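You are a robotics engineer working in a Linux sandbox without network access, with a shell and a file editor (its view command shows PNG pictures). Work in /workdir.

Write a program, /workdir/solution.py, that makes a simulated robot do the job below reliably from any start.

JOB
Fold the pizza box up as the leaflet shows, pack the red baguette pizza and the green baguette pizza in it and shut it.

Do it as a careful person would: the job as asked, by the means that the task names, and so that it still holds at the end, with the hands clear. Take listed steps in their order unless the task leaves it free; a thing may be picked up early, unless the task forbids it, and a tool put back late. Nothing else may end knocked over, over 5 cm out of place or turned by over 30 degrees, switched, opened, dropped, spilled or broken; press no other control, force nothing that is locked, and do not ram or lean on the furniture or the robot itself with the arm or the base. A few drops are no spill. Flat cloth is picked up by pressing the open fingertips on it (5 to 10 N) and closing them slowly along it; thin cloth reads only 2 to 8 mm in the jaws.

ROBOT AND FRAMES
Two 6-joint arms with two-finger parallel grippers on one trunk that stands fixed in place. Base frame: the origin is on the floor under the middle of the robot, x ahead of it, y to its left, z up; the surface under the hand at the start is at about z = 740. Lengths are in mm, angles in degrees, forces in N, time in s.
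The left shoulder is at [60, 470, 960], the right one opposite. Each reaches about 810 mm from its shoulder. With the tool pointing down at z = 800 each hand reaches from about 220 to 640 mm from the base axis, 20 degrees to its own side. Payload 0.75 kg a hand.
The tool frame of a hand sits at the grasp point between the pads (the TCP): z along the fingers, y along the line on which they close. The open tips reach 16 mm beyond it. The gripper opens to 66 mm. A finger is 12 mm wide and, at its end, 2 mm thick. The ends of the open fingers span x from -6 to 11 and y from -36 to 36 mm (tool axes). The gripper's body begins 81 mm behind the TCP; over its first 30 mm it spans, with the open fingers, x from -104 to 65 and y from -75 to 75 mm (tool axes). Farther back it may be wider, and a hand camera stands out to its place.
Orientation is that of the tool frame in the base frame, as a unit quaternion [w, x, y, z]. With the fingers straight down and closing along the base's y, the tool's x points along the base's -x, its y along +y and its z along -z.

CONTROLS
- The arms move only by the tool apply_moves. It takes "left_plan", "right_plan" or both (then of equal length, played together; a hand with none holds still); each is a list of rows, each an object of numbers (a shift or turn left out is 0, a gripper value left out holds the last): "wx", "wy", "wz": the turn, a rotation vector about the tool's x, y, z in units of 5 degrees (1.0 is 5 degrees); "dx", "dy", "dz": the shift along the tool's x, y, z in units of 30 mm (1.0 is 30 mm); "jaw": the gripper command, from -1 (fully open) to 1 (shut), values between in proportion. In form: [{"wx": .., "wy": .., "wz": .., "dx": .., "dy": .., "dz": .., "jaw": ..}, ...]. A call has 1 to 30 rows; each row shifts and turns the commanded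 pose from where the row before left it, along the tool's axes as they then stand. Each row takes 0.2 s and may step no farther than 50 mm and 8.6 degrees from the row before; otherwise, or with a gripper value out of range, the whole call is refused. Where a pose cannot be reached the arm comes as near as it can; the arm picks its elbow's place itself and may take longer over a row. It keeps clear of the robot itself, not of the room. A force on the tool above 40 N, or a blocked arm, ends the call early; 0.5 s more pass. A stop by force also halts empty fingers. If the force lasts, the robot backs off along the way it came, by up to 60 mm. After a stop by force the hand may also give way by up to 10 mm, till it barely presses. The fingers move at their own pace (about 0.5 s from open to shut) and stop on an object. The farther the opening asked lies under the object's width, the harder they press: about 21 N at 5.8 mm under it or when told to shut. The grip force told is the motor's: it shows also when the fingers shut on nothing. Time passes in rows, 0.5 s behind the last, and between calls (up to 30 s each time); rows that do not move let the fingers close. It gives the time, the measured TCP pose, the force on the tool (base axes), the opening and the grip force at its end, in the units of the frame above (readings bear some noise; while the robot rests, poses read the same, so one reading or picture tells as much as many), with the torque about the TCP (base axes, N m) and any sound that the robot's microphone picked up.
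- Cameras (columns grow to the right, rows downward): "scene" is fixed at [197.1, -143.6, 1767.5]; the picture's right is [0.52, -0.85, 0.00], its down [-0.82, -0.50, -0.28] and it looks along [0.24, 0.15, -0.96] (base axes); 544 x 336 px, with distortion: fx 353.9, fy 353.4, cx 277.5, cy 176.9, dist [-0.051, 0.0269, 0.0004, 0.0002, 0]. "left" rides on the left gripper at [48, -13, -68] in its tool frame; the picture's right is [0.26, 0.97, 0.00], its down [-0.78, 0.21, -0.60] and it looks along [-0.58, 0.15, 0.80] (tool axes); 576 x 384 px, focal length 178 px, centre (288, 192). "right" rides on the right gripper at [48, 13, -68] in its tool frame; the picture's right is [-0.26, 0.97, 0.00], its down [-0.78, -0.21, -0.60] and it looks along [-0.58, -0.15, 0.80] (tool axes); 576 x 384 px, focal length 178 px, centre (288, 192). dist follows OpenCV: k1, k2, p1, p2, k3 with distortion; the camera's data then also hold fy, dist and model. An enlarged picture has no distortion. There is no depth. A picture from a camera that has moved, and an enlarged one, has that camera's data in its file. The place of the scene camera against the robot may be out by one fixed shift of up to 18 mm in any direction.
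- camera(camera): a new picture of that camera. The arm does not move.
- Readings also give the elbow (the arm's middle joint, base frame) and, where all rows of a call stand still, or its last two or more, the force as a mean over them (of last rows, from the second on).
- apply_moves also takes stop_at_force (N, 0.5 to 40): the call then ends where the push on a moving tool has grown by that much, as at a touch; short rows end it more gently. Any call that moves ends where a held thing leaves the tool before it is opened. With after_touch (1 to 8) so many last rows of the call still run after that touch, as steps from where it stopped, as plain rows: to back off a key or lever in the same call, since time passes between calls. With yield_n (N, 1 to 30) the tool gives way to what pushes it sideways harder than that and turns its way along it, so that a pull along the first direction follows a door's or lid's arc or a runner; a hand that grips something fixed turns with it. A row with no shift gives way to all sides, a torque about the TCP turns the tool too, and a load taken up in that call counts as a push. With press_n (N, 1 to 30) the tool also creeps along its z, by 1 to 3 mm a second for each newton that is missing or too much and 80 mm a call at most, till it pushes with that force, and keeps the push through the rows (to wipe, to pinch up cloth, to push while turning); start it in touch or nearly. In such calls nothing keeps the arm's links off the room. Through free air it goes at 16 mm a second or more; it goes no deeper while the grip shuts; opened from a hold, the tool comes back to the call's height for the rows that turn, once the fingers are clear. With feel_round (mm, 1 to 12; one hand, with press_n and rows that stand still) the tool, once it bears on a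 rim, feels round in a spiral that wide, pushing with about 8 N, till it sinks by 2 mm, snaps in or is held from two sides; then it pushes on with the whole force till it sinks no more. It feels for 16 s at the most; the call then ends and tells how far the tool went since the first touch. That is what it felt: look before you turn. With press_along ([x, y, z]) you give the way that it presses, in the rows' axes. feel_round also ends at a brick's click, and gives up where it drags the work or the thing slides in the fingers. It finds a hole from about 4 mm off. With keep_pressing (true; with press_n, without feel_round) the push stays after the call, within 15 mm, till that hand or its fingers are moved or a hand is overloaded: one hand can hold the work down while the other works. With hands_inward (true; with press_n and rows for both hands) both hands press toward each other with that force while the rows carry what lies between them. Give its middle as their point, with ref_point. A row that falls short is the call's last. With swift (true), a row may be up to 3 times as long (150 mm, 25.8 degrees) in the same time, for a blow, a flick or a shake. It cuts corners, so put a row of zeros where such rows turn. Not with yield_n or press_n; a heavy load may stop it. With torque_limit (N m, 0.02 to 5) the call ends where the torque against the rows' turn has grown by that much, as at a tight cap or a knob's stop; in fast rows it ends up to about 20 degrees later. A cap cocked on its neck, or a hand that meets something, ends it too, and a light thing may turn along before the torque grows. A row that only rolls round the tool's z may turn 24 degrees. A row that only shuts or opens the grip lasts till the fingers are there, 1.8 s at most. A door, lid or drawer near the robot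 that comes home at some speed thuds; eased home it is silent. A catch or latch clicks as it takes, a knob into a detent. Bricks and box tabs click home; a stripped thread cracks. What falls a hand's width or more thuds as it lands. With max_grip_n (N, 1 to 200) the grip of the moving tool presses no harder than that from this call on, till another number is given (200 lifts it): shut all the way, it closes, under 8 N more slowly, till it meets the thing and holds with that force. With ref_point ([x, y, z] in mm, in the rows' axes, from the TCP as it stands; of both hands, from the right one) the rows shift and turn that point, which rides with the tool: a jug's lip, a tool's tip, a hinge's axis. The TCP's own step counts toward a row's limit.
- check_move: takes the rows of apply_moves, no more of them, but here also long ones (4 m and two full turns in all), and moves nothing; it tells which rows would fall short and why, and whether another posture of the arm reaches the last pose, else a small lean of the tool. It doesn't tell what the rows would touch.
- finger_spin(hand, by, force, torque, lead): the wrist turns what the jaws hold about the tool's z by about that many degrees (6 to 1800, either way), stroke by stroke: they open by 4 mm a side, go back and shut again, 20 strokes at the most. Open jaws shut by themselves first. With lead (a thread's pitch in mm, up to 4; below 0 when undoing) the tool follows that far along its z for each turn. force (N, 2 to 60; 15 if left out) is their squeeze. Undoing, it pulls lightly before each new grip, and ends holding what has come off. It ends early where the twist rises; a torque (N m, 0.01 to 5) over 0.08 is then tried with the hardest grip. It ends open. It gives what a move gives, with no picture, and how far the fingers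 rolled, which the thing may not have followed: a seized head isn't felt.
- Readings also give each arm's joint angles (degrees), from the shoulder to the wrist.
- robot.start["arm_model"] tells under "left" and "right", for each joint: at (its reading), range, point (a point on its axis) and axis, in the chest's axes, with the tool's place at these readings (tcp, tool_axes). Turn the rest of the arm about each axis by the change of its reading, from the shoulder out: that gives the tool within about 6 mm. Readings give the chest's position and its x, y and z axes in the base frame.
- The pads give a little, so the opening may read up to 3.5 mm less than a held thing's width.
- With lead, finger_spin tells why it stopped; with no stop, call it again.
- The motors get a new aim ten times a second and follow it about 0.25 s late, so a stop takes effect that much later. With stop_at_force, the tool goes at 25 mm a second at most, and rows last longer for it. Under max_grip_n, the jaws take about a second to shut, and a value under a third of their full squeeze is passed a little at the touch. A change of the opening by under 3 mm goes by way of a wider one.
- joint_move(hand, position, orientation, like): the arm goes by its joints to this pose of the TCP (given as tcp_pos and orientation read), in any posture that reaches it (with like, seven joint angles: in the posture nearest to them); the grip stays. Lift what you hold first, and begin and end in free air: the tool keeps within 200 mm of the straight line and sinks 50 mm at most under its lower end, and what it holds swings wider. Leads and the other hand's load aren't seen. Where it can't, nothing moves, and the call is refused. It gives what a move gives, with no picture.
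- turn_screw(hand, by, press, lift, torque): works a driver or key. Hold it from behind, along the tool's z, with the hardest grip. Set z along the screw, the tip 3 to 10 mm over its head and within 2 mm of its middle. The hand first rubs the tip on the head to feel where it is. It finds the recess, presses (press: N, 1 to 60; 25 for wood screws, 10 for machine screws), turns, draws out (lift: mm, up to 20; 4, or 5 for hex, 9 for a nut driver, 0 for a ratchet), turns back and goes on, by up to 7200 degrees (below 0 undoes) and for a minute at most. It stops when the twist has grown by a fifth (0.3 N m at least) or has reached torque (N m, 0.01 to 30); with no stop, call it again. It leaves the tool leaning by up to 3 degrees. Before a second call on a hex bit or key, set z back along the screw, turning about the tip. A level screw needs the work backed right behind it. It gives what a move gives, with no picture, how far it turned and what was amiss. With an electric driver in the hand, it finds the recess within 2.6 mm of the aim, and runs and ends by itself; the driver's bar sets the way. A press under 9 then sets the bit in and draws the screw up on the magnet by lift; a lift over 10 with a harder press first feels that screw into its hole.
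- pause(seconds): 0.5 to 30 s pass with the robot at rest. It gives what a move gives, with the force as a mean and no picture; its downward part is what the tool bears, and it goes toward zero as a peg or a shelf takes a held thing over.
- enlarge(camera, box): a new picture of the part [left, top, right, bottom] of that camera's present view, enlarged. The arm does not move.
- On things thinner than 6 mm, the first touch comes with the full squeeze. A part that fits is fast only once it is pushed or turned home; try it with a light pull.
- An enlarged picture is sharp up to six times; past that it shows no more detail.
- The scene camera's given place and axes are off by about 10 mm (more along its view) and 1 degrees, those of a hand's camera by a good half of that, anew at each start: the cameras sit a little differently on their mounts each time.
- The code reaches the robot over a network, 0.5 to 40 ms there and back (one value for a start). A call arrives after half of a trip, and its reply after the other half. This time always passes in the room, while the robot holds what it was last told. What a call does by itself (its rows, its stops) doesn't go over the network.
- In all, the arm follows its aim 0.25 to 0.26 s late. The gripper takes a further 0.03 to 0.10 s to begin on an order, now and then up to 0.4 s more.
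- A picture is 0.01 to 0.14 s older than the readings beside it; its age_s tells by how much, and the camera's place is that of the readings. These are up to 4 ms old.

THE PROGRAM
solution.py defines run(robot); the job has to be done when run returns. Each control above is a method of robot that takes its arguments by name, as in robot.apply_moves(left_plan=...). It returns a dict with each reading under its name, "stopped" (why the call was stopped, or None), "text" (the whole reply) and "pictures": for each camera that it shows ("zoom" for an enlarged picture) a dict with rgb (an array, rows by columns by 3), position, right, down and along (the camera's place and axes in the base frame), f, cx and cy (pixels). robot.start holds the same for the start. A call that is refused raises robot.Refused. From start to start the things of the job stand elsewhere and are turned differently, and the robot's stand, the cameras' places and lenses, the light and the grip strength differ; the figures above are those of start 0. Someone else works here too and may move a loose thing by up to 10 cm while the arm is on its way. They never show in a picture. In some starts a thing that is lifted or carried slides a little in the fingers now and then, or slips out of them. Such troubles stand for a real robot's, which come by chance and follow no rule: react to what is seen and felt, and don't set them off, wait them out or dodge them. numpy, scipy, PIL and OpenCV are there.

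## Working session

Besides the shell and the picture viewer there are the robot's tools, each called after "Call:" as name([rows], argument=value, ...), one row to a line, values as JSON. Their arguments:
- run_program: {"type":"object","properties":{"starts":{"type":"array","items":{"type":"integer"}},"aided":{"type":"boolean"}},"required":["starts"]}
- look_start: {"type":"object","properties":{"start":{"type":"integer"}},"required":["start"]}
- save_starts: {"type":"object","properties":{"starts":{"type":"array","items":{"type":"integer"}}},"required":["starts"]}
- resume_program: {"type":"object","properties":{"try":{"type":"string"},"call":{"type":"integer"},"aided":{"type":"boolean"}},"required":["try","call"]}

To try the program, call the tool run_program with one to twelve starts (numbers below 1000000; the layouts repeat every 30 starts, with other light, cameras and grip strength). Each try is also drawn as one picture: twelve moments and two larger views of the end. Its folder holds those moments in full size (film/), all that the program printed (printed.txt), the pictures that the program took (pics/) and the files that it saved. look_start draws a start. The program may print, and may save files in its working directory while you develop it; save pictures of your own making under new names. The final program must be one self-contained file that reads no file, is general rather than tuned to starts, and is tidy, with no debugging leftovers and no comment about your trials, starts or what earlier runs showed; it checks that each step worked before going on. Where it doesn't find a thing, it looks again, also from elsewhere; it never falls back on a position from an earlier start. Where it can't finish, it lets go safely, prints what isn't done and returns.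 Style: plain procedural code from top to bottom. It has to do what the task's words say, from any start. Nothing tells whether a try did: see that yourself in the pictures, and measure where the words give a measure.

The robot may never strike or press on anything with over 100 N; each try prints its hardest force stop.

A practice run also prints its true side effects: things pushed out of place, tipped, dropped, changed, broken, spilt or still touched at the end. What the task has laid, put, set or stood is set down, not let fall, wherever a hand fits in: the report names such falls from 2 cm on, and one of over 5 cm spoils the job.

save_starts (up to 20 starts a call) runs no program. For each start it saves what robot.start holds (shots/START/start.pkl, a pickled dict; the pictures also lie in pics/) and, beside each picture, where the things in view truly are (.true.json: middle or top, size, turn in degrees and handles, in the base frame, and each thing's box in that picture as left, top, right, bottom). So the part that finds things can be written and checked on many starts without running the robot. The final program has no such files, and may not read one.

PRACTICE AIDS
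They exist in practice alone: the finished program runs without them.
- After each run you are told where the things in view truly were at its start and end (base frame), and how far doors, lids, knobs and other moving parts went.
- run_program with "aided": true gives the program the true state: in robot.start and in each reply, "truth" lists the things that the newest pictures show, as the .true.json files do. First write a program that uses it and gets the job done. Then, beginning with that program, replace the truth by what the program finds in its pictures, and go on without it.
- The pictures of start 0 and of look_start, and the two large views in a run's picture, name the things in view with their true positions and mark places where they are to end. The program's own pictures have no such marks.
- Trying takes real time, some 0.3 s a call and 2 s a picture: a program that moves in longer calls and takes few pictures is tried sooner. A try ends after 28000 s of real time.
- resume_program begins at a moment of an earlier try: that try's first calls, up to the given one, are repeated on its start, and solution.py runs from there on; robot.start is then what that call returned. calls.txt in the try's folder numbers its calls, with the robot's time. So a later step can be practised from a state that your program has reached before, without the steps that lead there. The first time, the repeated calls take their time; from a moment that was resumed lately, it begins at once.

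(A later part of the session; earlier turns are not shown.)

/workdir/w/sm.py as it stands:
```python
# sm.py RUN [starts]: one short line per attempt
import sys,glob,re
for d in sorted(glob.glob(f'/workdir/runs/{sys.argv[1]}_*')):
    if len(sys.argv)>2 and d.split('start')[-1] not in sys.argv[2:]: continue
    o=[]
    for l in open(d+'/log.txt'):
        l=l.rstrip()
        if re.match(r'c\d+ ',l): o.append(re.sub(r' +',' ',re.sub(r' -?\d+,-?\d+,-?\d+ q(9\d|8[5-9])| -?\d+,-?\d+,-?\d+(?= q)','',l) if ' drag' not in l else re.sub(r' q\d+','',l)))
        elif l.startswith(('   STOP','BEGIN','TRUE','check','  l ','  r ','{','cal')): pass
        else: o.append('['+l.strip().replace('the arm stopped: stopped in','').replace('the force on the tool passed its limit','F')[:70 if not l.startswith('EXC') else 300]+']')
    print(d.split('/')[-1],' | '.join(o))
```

```bash
cd /workdir; cat w/sight.py
```

```text
# ---------------------------------------------------------------- pictures

def develop(camera, raw):
    """A picture with its colour maps, its camera's place as well as it is known, and the balls that block its view."""
    smooth = cv2.GaussianBlur(raw['rgb'].astype(np.float32), (0, 0), 0.7) + 4
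    palest = np.median(smooth[smooth[..., 2] >= np.percentile(smooth[..., 2], 96)], 0)
    u, _, vt = np.linalg.svd(np.array([raw['right'], raw['down'], raw['along']], float).T)
    eye = vec(*raw['position']), u @ vt
    if camera in HANDS:
        mount = ARM[camera].setdefault('mount', ride(inverse(read_pose(camera)), eye))
        q = motor_joints(camera)
        body = balls(camera, q + ARM[camera]['offset'], S['reply'][camera + '_opening'])[:FINGERS]
        pic = dict(raw, hand=camera, joints=q, eye=ride(true_pose(camera), mount), body=body)
    else:
        palest = S.setdefault('palest', palest)
        pic = dict(raw, eye=S.get('view', eye), body=np.concatenate([whole_arm(h, ARM[h]['q']) for h in HANDS]))
    red, green, blue = np.moveaxis(np.float32(smooth / palest), 2, 0)
    return dict(pic, white=blue - 2 * np.maximum(red - blue, 0), hue=np.log(green / np.sqrt(red * blue)), warmth=np.log(red / blue),
                light=np.log(green))


def picture(camera):
    reply = S['robot'].camera(camera=camera)
    seen(reply)
    return develop(camera, reply['pictures'][camera])


def close_up(points, margin):
    """An enlarged picture of the part of the scene that holds the points."""
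    whole = develop('scene', S['robot'].start['pictures']['scene'])
    uv, depth = project(whole, whole['eye'], points)
    margin, size = margin * whole['f'] / depth.min(), vec(*whole['rgb'].shape[1::-1])
    box = np.r_[np.clip(uv.min(0) - margin, 0, size - 40), np.clip(uv.max(0) + margin, 40, size)]
    reply = S['robot'].enlarge(camera='scene', box=[int(x) for x in box])
    seen(reply)
    return develop('scene', reply['pictures']['zoom'])


def seen(reply):
    pass


def project(pic, eye, points):
    """Pixels of the points and their depths."""
    q = (points - eye[0]) @ eye[1]
    depth = np.maximum(q[:, 2], 1e-3)
    x, y = q[:, 0] / depth, q[:, 1] / depth
    if pic.get('dist') is not None:
        k1, k2, p1, p2, k3 = pic['dist']
        r2 = np.minimum(x * x + y * y, 1.5)
        g = 1 + k1 * r2 + k2 * r2 ** 2 + k3 * r2 ** 3
        x, y = x * g + 2 * p1 * x * y + p2 * (r2 + 2 * x * x), y * g + p1 * (r2 + 2 * y * y) + 2 * p2 * x * y
    return np.c_[pic['f'] * x + pic['cx'] - 0.5, pic.get('fy', pic['f']) * y + pic['cy'] - 0.5], q[:, 2]


def hidden(eye, points, body):
    """Which points lie behind the balls."""
    rays, centres = points - eye, body[:, :3] - eye
    rays /= np.linalg.norm(rays, axis=1)[:, None]
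    along = np.maximum(rays @ centres.T, 0)
    return ((centres ** 2).sum(1) - along ** 2 < (body[:, 3] + 0.012 * along) ** 2).any(1)


def level_grid(middle, half, step):
    """A square of points on a level plane: rows along x, columns along y."""
    x, y = np.mgrid[-half:half + 1, -half:half + 1] * step
    return middle + np.stack([x, y, 0 * x], 2)


def sample(pic, image, grid):
    """What an image of the picture shows at the grid's points. Not a number where they are out of sight."""
    points = grid.reshape(-1, 3)
    uv, depth = project(pic, pic['eye'], points)
    uv[(depth < 20) | hidden(pic['eye'][0], points, pic['body'])] = -99
    uv = np.clip(uv, -99, 9999).reshape(*grid.shape[:2], 2).astype(np.float32)
    return cv2.remap(image, uv[..., 0], uv[..., 1], cv2.INTER_LINEAR, borderValue=np.nan)


def search(top, grid, template, turns):
    """How well a template fits a view from above at best, and at which x, y and turn."""
    half, found = len(template) // 2, []
    for yaw in turns:
        turned = cv2.warpAffine(np.float32(template), cv2.getRotationMatrix2D((half, half), float(yaw), 1), template.shape)
        match = cv2.matchTemplate(np.float32(np.nan_to_num(top)), turned, cv2.TM_CCORR)
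        i, j = np.unravel_index(match.argmax(), match.shape)
        found.append((match[i, j], *grid[i + half, j + half, :2], yaw))
    return max(found)[0], vec(*max(found)[1:])


# ---------------------------------------------------------------- seeing the box

def make_slab(name):
    """A panel's bounding planes, how squarely each must be seen to look pale, and points and directions on its edges."""
    outline, planes, edges = np.array(PANELS[name][3], float), [(0, 0, 1, CARD, 0), (0, 0, -1, 0, 0.17)], []
    creases = [PANELS[n][1:3] for n in PANELS if name in (n, PANELS[n][0]) and n != 'base']
    hull = cv2.convexHull(np.float32(outline))[:, 0].astype(float)
    for a, b in zip(hull, np.roll(hull, -1, 0)):
        normal = unit(vec(b[1] - a[1], a[0] - b[0]))
        cut = all(abs(((a + b) / 2 - point) @ out) > 1 for point, out in creases)
        planes.append((*normal, 0, normal @ a, 2 * cut))
    for a, b in zip(outline, np.roll(outline, -1, 0)):
        n = int(np.linalg.norm(b - a) / 7 + 0.5)
        edges += [(*(a + (b - a) * (k + 0.5) / n), z, *unit(b - a), 0) for k in range(n) for z in (0, CARD)]
    return np.array(planes, float), np.array(edges)


SLABS = {name: make_slab(name) for name in PANELS}
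FRONT = ('front wall', 'wall top', 'inner wall')
BACK = ('back wall', 'lid', 'flap')
SIDES = ('far side', 'near side')
FRONT_EARS = ('far front ear', 'near front ear')
EARS = ('far back ear', 'near back ear') + FRONT_EARS
WINGS = ('far wing', 'near wing')
HINGES = [(name,) for name in PANELS if name != 'base'] + [FRONT, BACK]


def all_poses(box, fold):
    poses = {'base': box}
    for name, (parent, point, out, _) in list(PANELS.items())[1:]:
        R, point = turn(vec(out[1], -out[0], 0) * fold[name]), vec(*point, CARD / 2)
        poses[name] = ride(poses[parent], (point - R @ point, R))
    return poses


def cast(eye, rays, poses):
    """Which rays first meet a pale face of the card, and which meet the card at all."""
    nearest, found = np.full(len(rays), np.inf), np.zeros(len(rays), bool)
    rays = rays / np.linalg.norm(rays, axis=1)[:, None]
    for name, (planes, _) in SLABS.items():
        normals = planes[:, :3] @ poses[name][1].T
        slope = normals @ rays.T + 1e-9
        t = (planes[:, 3] - normals @ (eye - poses[name][0]))[:, None] / slope
        entries = np.where(slope < 0, t, 0)
        entry = entries.max(0)
        hit = np.flatnonzero((entry < np.where(slope > 0, t, np.inf).min(0)) & (entry < nearest))
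        face = entries[:, hit].argmax(0)
        nearest[hit], found[hit] = entry[hit], -slope[face, hit] > planes[face, 4]
    return found, nearest < np.inf


def borders(pic, box, fold):
    """Where the picture should step from pale card to something else: panels, flat points, pixels, directions."""
    poses, eye = all_poses(box, fold), pic['eye']
    panel = np.concatenate([np.full(len(SLABS[n][1]), k) for k, n in enumerate(PANELS)])
    flat = np.concatenate([SLABS[n][1][:, :3] for n in PANELS])
    points = np.concatenate([carried(poses[n], SLABS[n][1][:, :3]) for n in PANELS])
    ways = np.concatenate([SLABS[n][1][:, 3:] @ poses[n][1].T for n in PANELS])
    rays = points - eye[0]
    aside = np.cross(rays, ways)
    length = np.linalg.norm(aside, axis=1) / np.linalg.norm(rays, axis=1)
    aside /= (length[:, None] + 1e-9) * pic['f']
    before, behind = cast(eye[0], np.r_[rays - 0.1 * aside, rays + 0.1 * aside], poses)[0].reshape(2, -1)
    aside[behind] *= -1
    k = np.flatnonzero((before != behind) & (length > 0.35))
    before, behind = cast(eye[0], np.r_[rays[k] - 1.2 * aside[k], rays[k] + 1.2 * aside[k]], poses)[0].reshape(2, -1)
    k = k[before & ~behind & ~hidden(eye[0], points[k], pic['body'])]
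    uv, depth = project(pic, eye, points[k])
    across = project(pic, eye, points[k] + aside[k])[0] - uv
    inside = (depth > 25) & (uv > 4).all(1) & (uv < vec(*pic['white'].shape[::-1]) - 5).all(1)
    return panel[k][inside], flat[k][inside], uv[inside], across[inside] / np.linalg.norm(across[inside], axis=1)[:, None]


def steps_at(pic, uv, across, radius):
    """How far off the nearest fall in whiteness lies from each pixel, and how clear it is (0 to 1)."""
    s = np.arange(-radius - 1.5, radius + 1.51, 0.5)
    grid = np.float32(uv[:, None] + s[None, :, None] * across[:, None])
    if not len(uv):
        return np.zeros(0), np.zeros(0)
    white = cv2.remap(pic['white'], grid[..., 0], grid[..., 1], cv2.INTER_LINEAR, borderMode=cv2.BORDER_REPLICATE)
    fall, s, k = white[:, :-4] - white[:, 4:], s[2:-2], np.arange(len(uv))
    peak = (fall[:, 1:-1] >= fall[:, :-2]) & (fall[:, 1:-1] > fall[:, 2:])
    i = (np.minimum(fall[:, 1:-1], 0.25) * peak * (1 - 0.5 * np.abs(s[1:-1]) / radius)).argmax(1) + 1
    a, b, c = fall[k, i - 1], fall[k, i], fall[k, i + 1]
    off = s[i] + np.clip(0.25 * (a - c) / np.minimum(a - 2 * b + c, -1e-6), -0.5, 0.5)
    return off, np.clip(b / 0.12 - 0.4, 0, 1) * peak[k, i - 1]


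def support(pic, box, fold, within=1.2):
    """For each expected border point, its panel and how well the picture bears it out (0 to 1)."""
    panel, _, uv, across = borders(pic, box, fold)
    off, clear = steps_at(pic, uv, across, 2 * within)
    return panel, clear * np.exp(-(off / within) ** 2)


def merit(pic, box, fold, within=1.2):
    return (support(pic, box, fold, within)[1] - 0.3).sum()


def fit_box(pic, box, fold, doubt, radii):
    """Draws the box's place and folds to the borders in the picture. Doubt tells how far each fold may be out."""
    free = [name for name in doubt if doubt[name] > 0]
    first, spread = np.r_[numbers_of(box), [fold[n] for n in free]], vec(30, 30, 8, *[doubt[n] for n in free])
    state = lambda x: (box_pose(x[:3]), {**fold, **dict(zip(free, x[3:]))})
    x = first
    for radius in radii:
        panel, flat, uv, across = borders(pic, *state(x))
        off, clear = steps_at(pic, uv, across, radius)

        def errors(x):
            p, R = (np.array(part)[panel] for part in zip(*all_poses(*state(x)).values()))
            pixels = project(pic, pic['eye'], p + np.einsum('nij,nj->ni', R, flat))[0]
            return ((pixels - uv) * across).sum(1) - off

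        slopes = np.array([errors(x + 0.01 * d) - errors(x) for d in np.eye(len(x))]).T / 0.01
        step = np.zeros(len(x))
        for scale in np.geomspace(radius, radius / 4, 4):
            weight = clear / (1 + ((slopes @ step - off) / scale) ** 2) / (2 * scale) ** 2
            step = np.linalg.solve(slopes.T * weight @ slopes + np.diag(spread ** -2), slopes.T @ (weight * off) - (x - first) / spread ** 2)
        x = x + step
    return state(x)


def box_dots(fold=None):
    return np.concatenate([carried(pose, DOTS[name]) for name, pose in all_poses(S['box'], fold or S['fold']).items()])


def shadow_of_box(pic, grid):
    """The cells of a grid that the box covers in the picture."""
    met = cast(pic['eye'][0], grid.reshape(-1, 3) - pic['eye'][0], all_poses(S['box'], S['fold']))[1]
    return np.uint8(met.reshape(grid.shape[:2]))


def grown(mask, cells):
    return cv2.dilate(np.uint8(mask), cv2.getStructuringElement(cv2.MORPH_ELLIPSE, (2 * cells + 1, 2 * cells + 1)))


def spot_box(pic, reach, most):
    """Roughly where the box's pale shape lies, within some reach and turn of where it was."""
    half = int(np.linalg.norm(box_dots() - S['box'][0], axis=1).max() / 4) + 12
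    inside = shadow_of_box(pic, level_grid(S['box'][0], half, 4)).astype(int)
    template = 0.3 * inside + (grown(1 - inside, 6) & inside) - (grown(inside, 6) - inside)
    grid = level_grid(S['box'][0], half + reach // 4, 4)
    top = np.clip((sample(pic, pic['white'], grid) - 0.45) / 0.15, -1, 1)
    return box_pose(search(top, grid, template, np.arange(-most, most + 1, 3))[1] + (0, 0, box_numbers()[2]))


def follow_box(pic, beliefs, worked, trust):
    """The box's place and folds that explain the picture best. The first belief is trusted more than others."""
    hoped = beliefs[0][1]
    doubt = {name: 10 if name in worked else 3 if angle > 2 else 0.5 for name, angle in hoped.items() if name != 'base'}
    worth = lambda state, within=1.2: merit(pic, *state, within) - sum(
        (trust if name in worked else 20) * min(1, ((state[1][name] - hoped[name]) / 22) ** 2)
        + 100 * (state[1][name] < (-60 if name in EARS else -3)) for name in doubt)
    best = max((fit_box(pic, *belief, doubt, (6, 4, 2.5, 2)) for belief in beliefs), key=worth)
    for names in HINGES if borne_out(pic, *best) > 0.35 else ():
        panel, borne = support(pic, *best, 2)
        borne = borne[np.isin(panel, [list(PANELS).index(n) for n in family(names[0])])]
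        if (len(borne) > 5 and borne.mean() < 0.55) or (len(names) == 1 and names[0] in worked):
            spread = np.arange(40 * len(names) ** 2)[:, None] * vec(0.618034, 0.754878, 0.569840)[:len(names)] % 1
            guesses = [(best[0], {**best[1], **dict(zip(names, 165 * part - 45 if names[0] in EARS else 120 * part))}) for part in spread]
            guesses.sort(key=lambda state: -worth(state, 1 + len(names)))
            loose = {**doubt, **dict.fromkeys(names, 10)}
            best = max([best] + [fit_box(pic, *guess, loose, (6, 4, 2)) for guess in guesses[:3 * len(names)]], key=worth)
    return best


def borne_out(pic, box, fold):
    borne = support(pic, box, fold, 1.5)[1]
    return borne.sum() / max(len(borne), 40)


# ---------------------------------------------------------------- seeing the pizzas and the rest of the table

SAUCE = 16          # the height of the sauce over a pizza's underside
BOARD = 12
PIZZAS = ('red', 'green')


def spot_pizza(pic, name, middle, reach, step, turns):
    """How well the pizza's oval of sauce is seen (about 0.5 at best), and its frame if it lies at the middle's height."""
    half = int(84 / step)
    x, y, _ = np.moveaxis(level_grid(np.zeros(3), half, step), 2, 0)
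    oval = lambda more, x=x, y=y: np.abs(x / (16 + more)) ** 3 + np.abs(y / (63 + more)) ** 3 < 1
    template = np.mean([oval(more) * 2 for more in (-1, 1, 3, 5, 7)], 0) - oval(19)
    grid = level_grid(middle + UP * SAUCE, half + int(reach / step), step)
    hue, warmth, light = (sample(pic, pic[key], grid) for key in ('hue', 'warmth', 'light'))
    hue -= np.nanmedian(np.r_[hue.ravel(), 0])
    sauce = np.clip((-hue - 0.1) / 0.1 if name == 'red' else (hue - 0.3 * np.maximum(warmth - 0.15, 0) - 0.04) / 0.07, 0, 1)
    too_thick = 1 - grown(np.nan_to_num(sauce) < 0.3, int(24 / step))
    sauce[grown(too_thick, int(27 / step)) > 0] = 0
    for _ in range(5):
        match, place = search(sauce, grid, template, turns)
        pizza = vec(*place[:2], middle[2]), rot_z(place[2])
        across, along, _ = np.moveaxis((grid - pizza[0]) @ pizza[1], 2, 0)
        near, spine = oval(10, across, along), (np.abs(across) < 6) & (np.abs(along) < 50)
        topping = (sauce < 0.7) & (warmth > 0.15) & (light > np.median(np.r_[light[near & (sauce > 0.7)], 0]) + 0.06)
        if topping[spine].mean() > 0.2 and np.isnan(sauce[near]).mean() < 0.15:
            return match / oval(0).sum(), pizza
        sauce[near] *= 0
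    return 0, pizza


def survey(pic):
    """Notes the table's near edge, the outlines of low things, balls for the tall things behind, and the pizzas."""
    grid = level_grid(vec(480, 130, TABLE), 100, 6)[45:155]
    white, hue, warmth, light = (sample(pic, pic[key], grid) for key in ('white', 'hue', 'warmth', 'light'))
    x = grid[..., 0]
    known = np.isfinite(hue) & (grown(shadow_of_box(pic, grid), 2) == 0)
    wood = known & (warmth > 0.15) & (white < 0.5)
    bare = known & (np.abs(hue - np.median(hue[wood])) < 0.07) & (np.abs(warmth - np.median(warmth[wood])) < 0.11)
    bare &= light > median_filter(np.where(bare, light, np.median(light[bare])), 19) - 0.3
    first = bare.argmax(0)
    S['edge'] = np.median(x[first, 0][(first > 0) & known[first - 1, np.arange(len(first))] & (x[first, 0] < 330)])
    filled = cv2.morphologyEx(np.uint8(known & ~bare & (x > S['edge'] + 15)), cv2.MORPH_OPEN, np.ones((3, 3))) > 0
    tall = cv2.morphologyEx(np.uint8(filled & (x > 500) & (warmth < 0.15)), cv2.MORPH_OPEN, np.ones((11, 11))) > 0
    S['clutter'] = grid[filled & (grown(~filled, 2) > 0)][:, :2]
    feet = grid[tall.argmax(0), np.arange(len(first))][tall.any(0)][::4]
    S['things'] = np.reshape([(x + 30 + 0.58 * z, y, TABLE + z, 30) for x, y, _ in feet for z in range(0, 270, 35)], (-1, 4))
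    for name in set(PIZZAS) - set(S['packed']):
        match, pizza = spot_pizza(pic, name, vec(430, 0, TABLE + BOARD), 480, 3, range(0, 180, 9))
        if match > 0.2:
            S['pizzas'][name] = pizza


def rest_places(h):
    """Postures at the hand's own side, those first that hide least of the table's middle from the scene camera."""
    eye = develop('scene', S['robot'].start['pictures']['scene'])['eye'][0]
    points, found = level_grid(vec(420, 120, TABLE), 15, 30)[9:22].reshape(-1, 3), []
    for x, y, z in product((270, 330, 400), (400, 470, 540, 620), (1000, 1080)):
        q, margin = joints_for(h, (vec(x, -y * SIGN[h], z), axes(-UP, vec(0, 1, 0))), np.zeros(6))
        if margin > 10:
            found.append((hidden(eye, points, whole_arm(h, q)).sum() + y / 25 + z / 25, q))
    return [q for _, q in sorted(found, key=lambda entry: entry[0])]


def look(before, trust):
    """Parks the hands and finds the box's place and folds anew. They may also still be as they were before."""
    folds, found = [S['fold'], before], []
    worked = [name for name in PANELS if abs(before[name] - S['fold'][name]) > 1]
    for reach in (0, 160, 260):
        if reach > 200:
            for h in HANDS:
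                ARM[h]['park'] = next(q for q in rest_places(h) if np.abs(q - ARM[h]['park']).max() > 20)
        park()
        if reach:
            S['box'] = spot_box(picture('scene'), reach, 60)
        pic = close_up(np.concatenate([box_dots(fold) for fold in folds]), 40)
        state = follow_box(pic, list(product((S['box'], spot_box(pic, 40, 9)), folds)), worked, trust)
        found.append((borne_out(pic, *state), state))
        share, state = max(found, key=lambda entry: entry[0])
        if share > (0.55 if reach else 0.72):
            S['box'] = state[0]
            S['fold'].update({n: a for n, a in state[1].items() if n in worked or abs(a - S['fold'][n]) > 7})
            S['share'] = share
            return
    raise Trouble('the box is not to be seen')


def check_unmoved():
    """Makes sure that the box still lies where it was seen."""
    pic, fold = close_up(box_dots(), 60), S['fold']
    box = fit_box(pic, S['box'], fold, {}, (5, 3, 2))[0]
    if borne_out(pic, box, fold) < 0.6:
        box = max(box, fit_box(pic, spot_box(pic, 120, 30), fold, {}, (8, 5, 3, 2))[0], key=lambda box: merit(pic, box, fold))
    S['check'] = borne_out(pic, S['box'], fold), borne_out(pic, box, fold), numbers_of(box) - box_numbers()
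    if np.abs(numbers_of(box) - box_numbers()).max() > 3 and merit(pic, box, fold) > merit(pic, S['box'], fold) + 15:
        raise Trouble('the box has been moved')


def find_pizza(name):
    """Looks for a pizza with the scene camera, and failing that with a hand's camera from over the table."""
    for h, y in ((None, 0), ('right', -280), ('right', -60), ('left', 120), ('left', 340)):
        if h:
            travel(h, joints_for(h, (vec(330, y, 1030), axes(-UP, vec(0, 1, 0))))[0], 66)
        match, pizza = spot_pizza(picture(h or 'scene'), name, vec(430, 0, TABLE + BOARD), 480, 3, range(0, 180, 9))
        park()
        if not h and match > 0.15:
            match, pizza = spot_pizza(close_up(pizza[0][None], 110), name, pizza[0], 24, 1, numbers_of(pizza)[2] + np.arange(-12, 13))
        S['match'] = match
        if match > 0.25:
            S['pizzas'][name] = pizza
            return
    raise Trouble(f'the {name} pizza is not to be seen')


# ---------------------------------------------------------------- calibration

def misfit(pic, eye, match):
    points, pixels, across = match
    return ((project(pic, eye, points)[0] - pixels) * across).sum(1)


def match_blank(pic, box):
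    """Fits the camera's pose to the flat blank. Gives that pose in the box frame and the borders that agree."""
    start, x = ride(inverse(box), pic['eye']), np.zeros(6)
    for radius in (20, 14, 9, 6, 4, 2.5, 2.5):
        _, flat, uv, across = borders(pic, ride(pic['eye'], inverse(nudged(start, x))), S['fold'])
        off, clear = steps_at(pic, uv, across, radius)
        match = tuple(part[clear > 0.5] for part in (flat, uv + across * off[:, None], across))
        x = least_squares(lambda x: np.r_[misfit(pic, nudged(start, x), match) * 8 / radius, x[:3] / 10, x[3:] / 2],
                          x, loss='cauchy').x
    good = np.abs(misfit(pic, nudged(start, x), match)) < 1
    return nudged(start, x), tuple(part[good] for part in match)


def viewpoints(h, count):
    """Postures, as unlike each other as can be, from which the hand's camera sees much of the blank's edge."""
    rng, pic = np.random.default_rng(0), S['robot'].start['pictures'][h]
    edge, options = carried(S['box'], [(u, v, 0) for u, v in mirrored(HALF_OUTLINE)]), []
    for _ in range(4000):
        z = rot_z(rng.uniform(0, 360)) @ rot_y(rng.uniform(0, 50)) @ -UP
        pose = (vec(rng.uniform(260, 500), S['box'][0][1] + rng.uniform(-220, 220), rng.uniform(830, 950)),
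                axes(z, rot_z(rng.uniform(0, 360))[:, 0]))
        corners, eye = carried(pose, list(product((-104, 65), (-75, 75), [-81]))), ride(pose, ARM[h]['mount'])
        if corners[:, 2].min() < 850 or corners[:, 0].max() > 570 or corners[:, 0].min() < 200 or eye[1][2, 2] > -0.65:
            continue
        q, margin = joints_for(h, pose, np.zeros(6))
        uv, depth = project(pic, eye, edge)
        free = (depth > 50) & (np.abs(uv[:, 0] - 288) < 280) & (uv[:, 1] > 5)
        free &= (uv[:, 1] < 130) | ((np.abs(uv[:, 0] - 288) < 60) & (uv[:, 1] < 380))
        if margin > 10 and abs(q[3]) < 80 and q[4] > 20 and abs(q[5]) < 150 and free.mean() > 0.3:
            options.append(q)
    weight = vec(2, 1, 1, 1.5, 1.5, 0.6)
    chosen = options[:1]
    while len(chosen) < min(count, len(options)):
        chosen.append(max(options, key=lambda q: min(np.linalg.norm((q - c) * weight) for c in chosen)))
    return sorted(chosen, key=lambda q: q[5] * SIGN[h])


def adjust(pictures):
    """Joint offsets, shoulder places, camera mounts and the blank's pose that explain all the pictures."""
    first = box_numbers()
    spread = np.r_[30, 30, 10, np.tile([1.5] * 3 + [2.5] * 3 + [3] * 3 + [6] * 3 + [0.6] * 3, 2)]

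    def parts(x, h):
        y = x[3 + 15 * HANDS.index(h):][:15]
        return y[:6], shoulder(h) + y[6:9], nudged(ARM[h]['mount'], y[9:])

    def errors(x, pic):
        offset, root, mount = parts(x, pic['hand'])
        eye = ride(chain(root, pic['joints'] + offset), mount)
        return misfit(pic, ride(inverse(box_pose(first + x[:3])), eye), pic['match'])

    x = np.zeros(len(spread))
    for softness in (4, 0.7):
        x = least_squares(lambda x: np.concatenate([errors(x, p) / softness for p in pictures] + [3 * x / spread]),
                          x, loss='soft_l1', x_scale=spread, max_nfev=15).x
    return {h: parts(x, h) for h in HANDS}, box_pose(first + x[:3]), [np.median(np.abs(errors(x, p))) for p in pictures]


def view_of_blank():
    """Finds the flat blank with the scene camera. Gives the camera's pose in the box frame."""
    S['box'] = spot_box(picture('scene'), 220, 60)
    pic = close_up(box_dots(), 30)
    eye, match = match_blank(pic, S['box'])
    S['box'] = fit_box(pic, S['box'], S['fold'], {}, (8, 5, 3))[0]
    if len(match[0]) < 150:
        raise Trouble('the blank is not to be seen')
    return eye


def calibrate():
    """Shows the flat blank to both hands' cameras from many postures, and learns the arms' and the cameras' errors."""
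    for h in HANDS:
        develop(h, S['robot'].start['pictures'][h])
        ARM[h]['park'] = rest_places(h)[0]
    go(**{h: swing(h, ARM[h]['park'], opening=66) for h in HANDS})
    view_of_blank()
    survey(picture('scene'))
    for _ in range(3):
        pictures, before = [], box_numbers()
        for h in HANDS:
            for q in viewpoints(h, 9):
                travel(h, q, 66)
                pic = picture(h)
                pic['match'] = match_blank(pic, spot_box(pic, 70, 9))[1]
                pictures += [pic] if len(pic['match'][0]) > 60 else []
            park(h)
        eye = view_of_blank()
        if np.abs(box_numbers() - before).max() > 2 or min(sum(p['hand'] == h for p in pictures) for h in HANDS) < 4:
            continue
        arms, box, errors = adjust(pictures)
        S['calibration'] = len(pictures), np.median(errors), max(errors), numbers_of(box)
        if np.median(errors) < 0.7:
            S['box'], S['view'] = box, ride(box, eye)
            for h in HANDS:
                ARM[h]['offset'], ARM[h]['root'], ARM[h]['mount'] = arms[h]
                ARM[h]['q'] = ARM[h]['park'] = ARM[h]['q'] + ARM[h]['offset']
            survey(picture('scene'))
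            return
    raise Trouble('the arms cannot be calibrated')
```

```bash
cd /workdir; ls runs | tail -8; python3 w/sm.py 086; cat w/opl.sh; cat w/op.sh
```

```text
085_start2
085_start22
085_start7
086_start0
086_start13
086_start2
086_start22
086_start7
086_start0 [ row 4 (left hand): F at 40 N (the readings are from after the stop); ] | c50 lift fs l8 | c69 lift fs l8 fs=7 | c85 lift fs l9 fs=34 | c101 bend fs l11 fs=80 | c116 drag l11 418,102,-10 | [ row 2 (left hand): F at 40 N (the readings are from after the stop); ] | c127 lift ns l12 | c143 lift ns l12 ns=9 | c162 lift ns l10 ns=31 | c179 drag l7 403,106,0 | c190 bend ns l11 ns=79 | c204 overfold fs l12 ffe=-14 fbe=-14 | c226 overfold ns l11 nfe=-15 nbe=-20 | c248 ear fbe l11 fs=75 fbe=95 | c270 ear nbe l10 ns=74 nbe=91 | c292 ear ffe r10 fs=81 ffe=81 | c314 ear nfe r11 ns=78 nfe=89 | [the inner wall slid under the fingers] | c336 lift I r10 | c352 drag l12 399,100,0 fs=89 | c363 lift I r10 | c382 front r11 F=51 | c407 bend fs l12 | c417 bend ns l12 ns=90 | c428 drag l12 401,85,0 | [the inner wall does not go down] | c439 wall r4 T=32 I=53 | c490 bend fs l12 | c500 bend ns l12 | c511 drag l12 385,103,-10 | [TEXT heard: click, click] | c522 wall r7 F=88 T=90 I=90 ffe=90 | [the far wing slipped from the fingers] | c575 lift fw l12 | c593 lift fw l12 fw=12 | c610 lift fw l7 fw=40 | c626 bend fw l8 fw=83 | c640 lift nw l12 nw=8 | c658 lift nw l12 nw=36 | c674 bend nw l12 nw=85 | [ row 2 (left hand): F at 40 N (the readings are from after the stop); ] | c693 lift flap l12 | c708 lift flap l12 flap=9 | c727 lift flap l12 flap=33 | c743 bend flap l12 flap=62 | c759 lid l11 B=18 | [the left hand finds no free way] | c782 lid l11 | [the left hand finds no free way] | c795 lid l11 | [the left hand finds no free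 way] | c808 lid l11 | [the left hand finds no free way] | c821 lid l11 | [EXC Trouble('the lid does not stay up') [('fold_lid', 1911), ('until', 1104)]] | [[359, 87, 741] -15.0 ns=90? fs=90? nfe=90? ffe=90? nbe=89 fbe=93? F=90] | [END 2059s cpu 142 sim 1580.0 calls 836]
086_start13 c49 lift ns l12 ns=8 | c67 lift ns l10 ns=27 | [the fingers did not shut on the near side] | c83 bend ns l4 | c97 bend ns l2 ns=80 | c115 drag l12 401,149,-9 | c126 lift fs l11 fs=8 | c145 lift fs l9 fs=27 | [the fingers did not shut on the far side] | c161 bend fs l9 | [the fingers did not shut on the far side] | c178 bend fs l12 | [TEXT left hand out of reach, approached as far as the arm can: row 16 ] | [the arm stopped: it fell short] | c197 drag l12 304,171,-8 | c206 bend fs l12 fs=81 | c221 drag l12 389,115,-10 | c232 overfold fs l12 ffe=-20 fbe=-20 | c254 overfold ns l12 nfe=-10 nbe=-19 !nbe:-10/-19 | c276 ear fbe l11 fs=77 fbe=96 !nbe:-10/-19 | c298 ear nbe l11 ns=74 nbe=93 | c320 ear ffe r11 ffe=87 | c342 ear nfe r11 nfe=89 | c364 lift I r10 | [the right hand is caught] | c383 front r12 | c407 lift I l8 I=6 | c425 front r12 q83 F=50 | c450 bend fs l12 q82 fs=89 | c460 bend ns l12 q77 ns=82 !ns:88/82 | [the right hand is caught] | c471 wall r3 T=52 I=28 !ns:88/82 | c507 bend fs l12 q84 !ns:88/82 | c518 bend ns l12 ns=87 | c529 drag l12 419,143,11 | [TEXT heard: click, click] | c540 wall r1 q80 F=91 T=91 I=98 | c591 lift fw l10 q78 fw=6 | c608 lift fw l10 q78 fw=36 | c624 bend fw l10 q78 fw=86 | c639 drag l12 416,180,1 | c650 lift nw l11 q84 nw=10 | c671 lift nw l12 q82 nw=34 | [the fingers did not shut on the near wing] | c688 bend nw l12 !nw:41/34 | c702 bend nw l12 q83 nw=86 | c719 lift flap l12 q84 flap=9 | c738 lift flap l12 flap=35 | c755 bend flap l12 q83 flap=64 | c773 drag l12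 386,160,0 | c784 lid l7 q76 B=18 | c811 drag l12 402,98,1 | c822 lid l11 q71 B=36 lid=11 | [the red pizza is not where it should be] | c847 pack red r-2 q71 | [z 745.0 m0.55 []] | c879 pack red l3 q71 | [z 736.0 m0.57 [array([ 32.,   5., 180.])]] | [the green pizza is not where it should be] | c908 pack green r3 q70 | [z 747.0 m0.58 [array([ 32.,   5., 180.])]] | c939 pack green l12 q70 | [z 739.0 m0.66 [array([ 32.,   5., 180.]), array([-32.9,   7.1, 180. ])] | c965 lid l6 q80 F=83 I=83 B=94 lid=88 flap=88 !fbe:90/96 B:88/94 lid:94/88 pose [-0.3 5.8 -0.6] | [halt 1004] | [END 2658s cpu 330 sim 2010.9 calls 1004]
086_start2 [the far side slipped from the fingers] | c50 lift fs l12 fs=6 | [ row 4 (left hand): F at 40 N (the readings are from after the stop); ] | c66 lift fs l10 | c82 lift fs l10 fs=24 | c99 lift fs l10 fs=43 | c116 bend fs l12 fs=80 | c131 drag l11 403,103,-10 | [the near side slipped from the fingers] | c142 lift ns l12 | c159 lift ns l12 ns=9 | c178 lift ns l11 ns=32 | c194 bend ns l8 ns=81 | c212 drag l12 401,104,-10 | [the left hand is caught] | c223 overfold fs l10 | c244 overfold fs l12 fs=85 ffe=-20 fbe=-20 | c266 overfold ns l12 nfe=-17 nbe=-18 | c288 ear fbe l11 fs=77 fbe=96 | c310 ear nbe l11 ns=75 nbe=95 | c332 ear ffe r11 ffe=89 | c354 ear nfe r8 ns=80 nfe=87 | c376 lift I r11 I=5 | c395 front r12 F=49 | c420 bend fs l12 fs=90 | c430 bend ns l12 ns=89 | c441 drag l12 402,86,0 | [the hands cannot both get at the wall top] | c452 wall | c453 bend fs l12 | c463 bend ns l12 | [the inner wall does not go down] | c474 wall r4 F=53 T=45 I=30 | c530 bend fs l12 | c540 bend ns l12 | c551 drag l12 401,85,0 | [TEXT heard: click, click] | [TEXT left hand out of reach, approached as far as the arm can: row 27 ] | [the arm stopped: it fell short] | c562 wall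 r4 F=90 T=31 I=104 ffe=83 | c619 bend fs l12 | c629 bend ns l12 | c640 drag l12 387,102,-9 | [TEXT left hand out of reach, approached as far as the arm can: row 12 ] | [the arm stopped: it fell short] | c651 wall r3 T=27 I=109 | [EXC Trouble('the front wall does not lock') [('fold_front', 1900), ('until', 1104)]] | [[384, 106, 741] -10.0 ns=90? fs=90? nfe=90? ffe=90? nbe=94 fbe=95? F=9] | [END 1778s cpu 148 sim 1364.4 calls 693]
086_start22 c49 lift fs l11 fs=12 | c65 lift fs l12 fs=33 | c82 bend fs l12 fs=81 | c97 drag l11 416,102,-10 | c108 lift ns l12 ns=8 | c128 lift ns l10 ns=27 | c145 drag l8 401,104,0 | c156 bend ns l11 ns=79 | c172 overfold fs l12 ffe=-19 fbe=-20 | c194 overfold ns l11 nfe=-12 nbe=-11 | c216 ear fbe l11 fs=77 fbe=95 | c238 ear nbe l10 ns=75 nbe=90 | c260 ear ffe r10 fs=81 ffe=82 | c282 ear nfe r11 nfe=89 | c304 lift I r10 | c323 front r11 F=51 | c348 bend fs l12 fs=89 ffe=89 | c358 bend ns l12 ns=88 | c369 drag l12 401,85,0 | [the inner wall does not go down] | c380 wall r3 q77 F=56 T=39 I=63 nbe=83 !F:51/56 T:50/39 | c434 drag l11 398,103,-1 nbe=90 fbe=78 | c445 bend fs l12 | c455 bend ns l12 | c466 drag l12 401,84,0 !T:50/39 | [the inner wall does not go down] | c477 wall r4 F=52 T=46 !F:90/52 I:122/60 pose [ 57.3 -30.8 8.8] | [EXC Trouble('the box is not to be seen') [('fold_front', 1903), ('perform', 1864), ('attempt', 2029), ('attempt', 1859), ('look', 924)]] | [[418, -298, 956] 0.0 t23 ns=89 fs=90 nfe=90 ffe=90 nbe=89 fbe=76 F=90 ] | [END 1413s cpu 98 sim 1046.5 calls 533]
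086_start7 [ row 4 (left hand): F at 40 N (the readings are from after the stop); ] | c49 lift fs l11 | [the far side slipped from the fingers] | c66 lift fs l12 | c82 lift fs l11 fs=10 | [the far side slid under the fingers] | c98 lift fs l9 | [the far side slid under the fingers] | c110 lift fs l10 | c122 lift fs l11 fs=35 | [the fingers did not shut on the far side] | c138 bend fs l12 | c156 bend fs l12 fs=79 | c177 drag l12 434,190,-10 | [ row 2 (left hand): F at 40 N (the readings are from after the stop); ] | c188 lift ns l12 | [ row 2 (left hand): F at 40 N (the readings are from after the stop); ] | c206 lift ns l12 | c224 lift ns l12 ns=9 | c246 lift ns l10 ns=28 | c263 drag l5 418,191,11 | c274 bend ns l12 ns=80 | c289 overfold fs l12 fs=84 ffe=-19 fbe=-16 | c312 overfold ns l12 nfe=-13 nbe=-13 | c335 ear fbe l5 fs=74 fbe=83 !fbe:95/83 | c358 ear nbe l5 ns=75 nbe=86 !fbe:95/83 | c383 drag l12 429,192,-20 fs=89 fbe=95 | c394 ear ffe r7 fs=82 ffe=81 | c417 ear nfe r8 nfe=88 | [the inner wall slid under the fingers] | c440 lift I l7 | c457 lift I l12 I=7 | c474 drag l12 444,147,21 | c485 front r10 F=51 | c511 bend fs l12 fs=88 | c522 drag l12 396,117,0 | c533 bend ns l12 ns=88 | c544 drag l12 405,87,-9 | [the left hand finds no free way] | c555 wall r3 F=91 T=100 I=104 nfe=84 ffe=90 | [the inner wall does not go down] | c606 wall r4 q66 F=15 T=34 I=53 nw=9 !F:51/15 T:49/34 I:67/53 nw:0/9 pose [16. -9.6 3.2] | c655 drag l11 430,142,11 nw=1 !fbe:76/95 | c666 bend fs l12 !fbe:76/95 | c676 bend ns l12 !fbe:76/95 | [the hands cannot both get at the front wall] | c687 wall !fbe:76/95 | c688 bend fs l12 !fbe:76/95 | c698 bend ns l12 !fbe:76/95 | [the hands cannot both get at the front wall] | c709 wall !fbe:76/95 | [EXC Trouble('the front wall does not lock') [('fold_front',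 1900), ('until', 1104)]] | [[430, 142, 741] 11.0 ns=89? fs=89? nfe=88? ffe=86? nbe=86 fbe=76 F=50?] | [END 1986s cpu 255 sim 1437.6 calls 712]
#!/bin/bash
# compact: opl.sh RUN START CALL...
/workdir/w/op.sh "$@" | grep -v -e '^TRUE' -e '^c[0-9]' -e '^the' -e '^STOP' | sed "${KEEP:-s/ e [-0-9,]*//}" | awk '/^BEGIN/{printf "\n%s %s %s: ",$2,$3,$4; next} {$1=""; printf "%s;",$0}' | cut -c1-${C:-520}
#!/bin/bash
# op.sh RUN START CALL... : log of those attempts
r=$1; s=$2; shift; shift
for c in "$@"; do awk -v c=$c '$1=="BEGIN"&&$2==c{p=1} p&&!/^check/{print} $1=="c"c{p=0}' /workdir/runs/${r}_start$s/log.txt | cut -c1-${W:-120} | sed 's/^ *//'; done
```

```bash
cd /workdir; diff <(sed -n '/^def lift(/,/^def fork/p' w/steps_v3.py.txt) <(sed -n '/^def lift(/,/^def fork/p' w/steps.py)
```

```text
14c14
<     if rest < 4:
---
>     if rest < 4:    # the outer finger meets the edge right on the table, and the inner one takes the load before the grip is firm
16c16,19
<     bear(h, (pose(start), None, push, 1), (pose(start, width - 2), 0, push, 8), max_grip_n=squeeze)
---
>         bear(h, (pose(start, width - 3), length_of(name), push, 5))
>         watch(h, 'near')
>         start += 0.6
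>     bear(h, (pose(start), None, push, 1), (pose(start, width - 3), 0, push, 8), max_grip_n=squeeze)
17a21,22
>     if S['reply'][h + '_opening'] < length_of(name) * cos(rest) - 7.5:
>         raise Trouble(f'the {name} slid under the fingers')
22,25c27,30
<             break
<     else:
<         dwell(5)
<         S['fold'][name] = spring_back(rest + roll + 3)
---
>             S['fold'][name] = max(rest, spring_back(rest + angle - 6)) + 1.2
>             raise Trouble(f'the {name} slipped from the fingers')
>     dwell(5)
>     S['fold'][name] = spring_back(rest + roll + 3)
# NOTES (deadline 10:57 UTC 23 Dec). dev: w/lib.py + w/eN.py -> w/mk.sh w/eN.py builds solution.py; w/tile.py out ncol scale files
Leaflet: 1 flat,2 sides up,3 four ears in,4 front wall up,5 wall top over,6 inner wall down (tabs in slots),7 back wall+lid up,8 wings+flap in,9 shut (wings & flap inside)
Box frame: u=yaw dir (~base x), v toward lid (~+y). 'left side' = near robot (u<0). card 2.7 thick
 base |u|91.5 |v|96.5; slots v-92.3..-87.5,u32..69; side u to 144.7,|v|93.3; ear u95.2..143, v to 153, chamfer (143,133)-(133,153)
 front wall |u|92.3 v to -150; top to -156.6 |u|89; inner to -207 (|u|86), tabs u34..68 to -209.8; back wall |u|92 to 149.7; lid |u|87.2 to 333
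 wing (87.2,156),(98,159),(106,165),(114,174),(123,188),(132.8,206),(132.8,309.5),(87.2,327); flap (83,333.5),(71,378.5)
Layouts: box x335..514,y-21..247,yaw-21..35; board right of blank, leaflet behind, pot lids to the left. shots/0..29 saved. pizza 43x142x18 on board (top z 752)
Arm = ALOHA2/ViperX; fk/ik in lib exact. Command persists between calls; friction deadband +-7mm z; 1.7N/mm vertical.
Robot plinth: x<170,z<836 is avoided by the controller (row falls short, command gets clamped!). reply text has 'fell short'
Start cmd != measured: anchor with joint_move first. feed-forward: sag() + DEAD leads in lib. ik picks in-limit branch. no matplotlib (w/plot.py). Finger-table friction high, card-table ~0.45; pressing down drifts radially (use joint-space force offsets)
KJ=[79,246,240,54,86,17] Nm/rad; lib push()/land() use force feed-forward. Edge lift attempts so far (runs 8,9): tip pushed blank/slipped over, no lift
w/dry.py START = kinematic dry run of solution.py (catches reach errors). Friction lift on the edge is unreliable (run 18: only 1 of 7; tip climbs as lateral force grows)
Run 19: friction lift WORKS 12/12 with inner face of open finger, tilt 8-22deg (ramp), N=12, land with Fz=-5, IF the tip's LOW corner leads (y-tilt 0, or y-tilt with yaw 15 so low corner touches first). Slip = tip jumps inward (detect by reading). Lift force ~4N at 9deg.
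```

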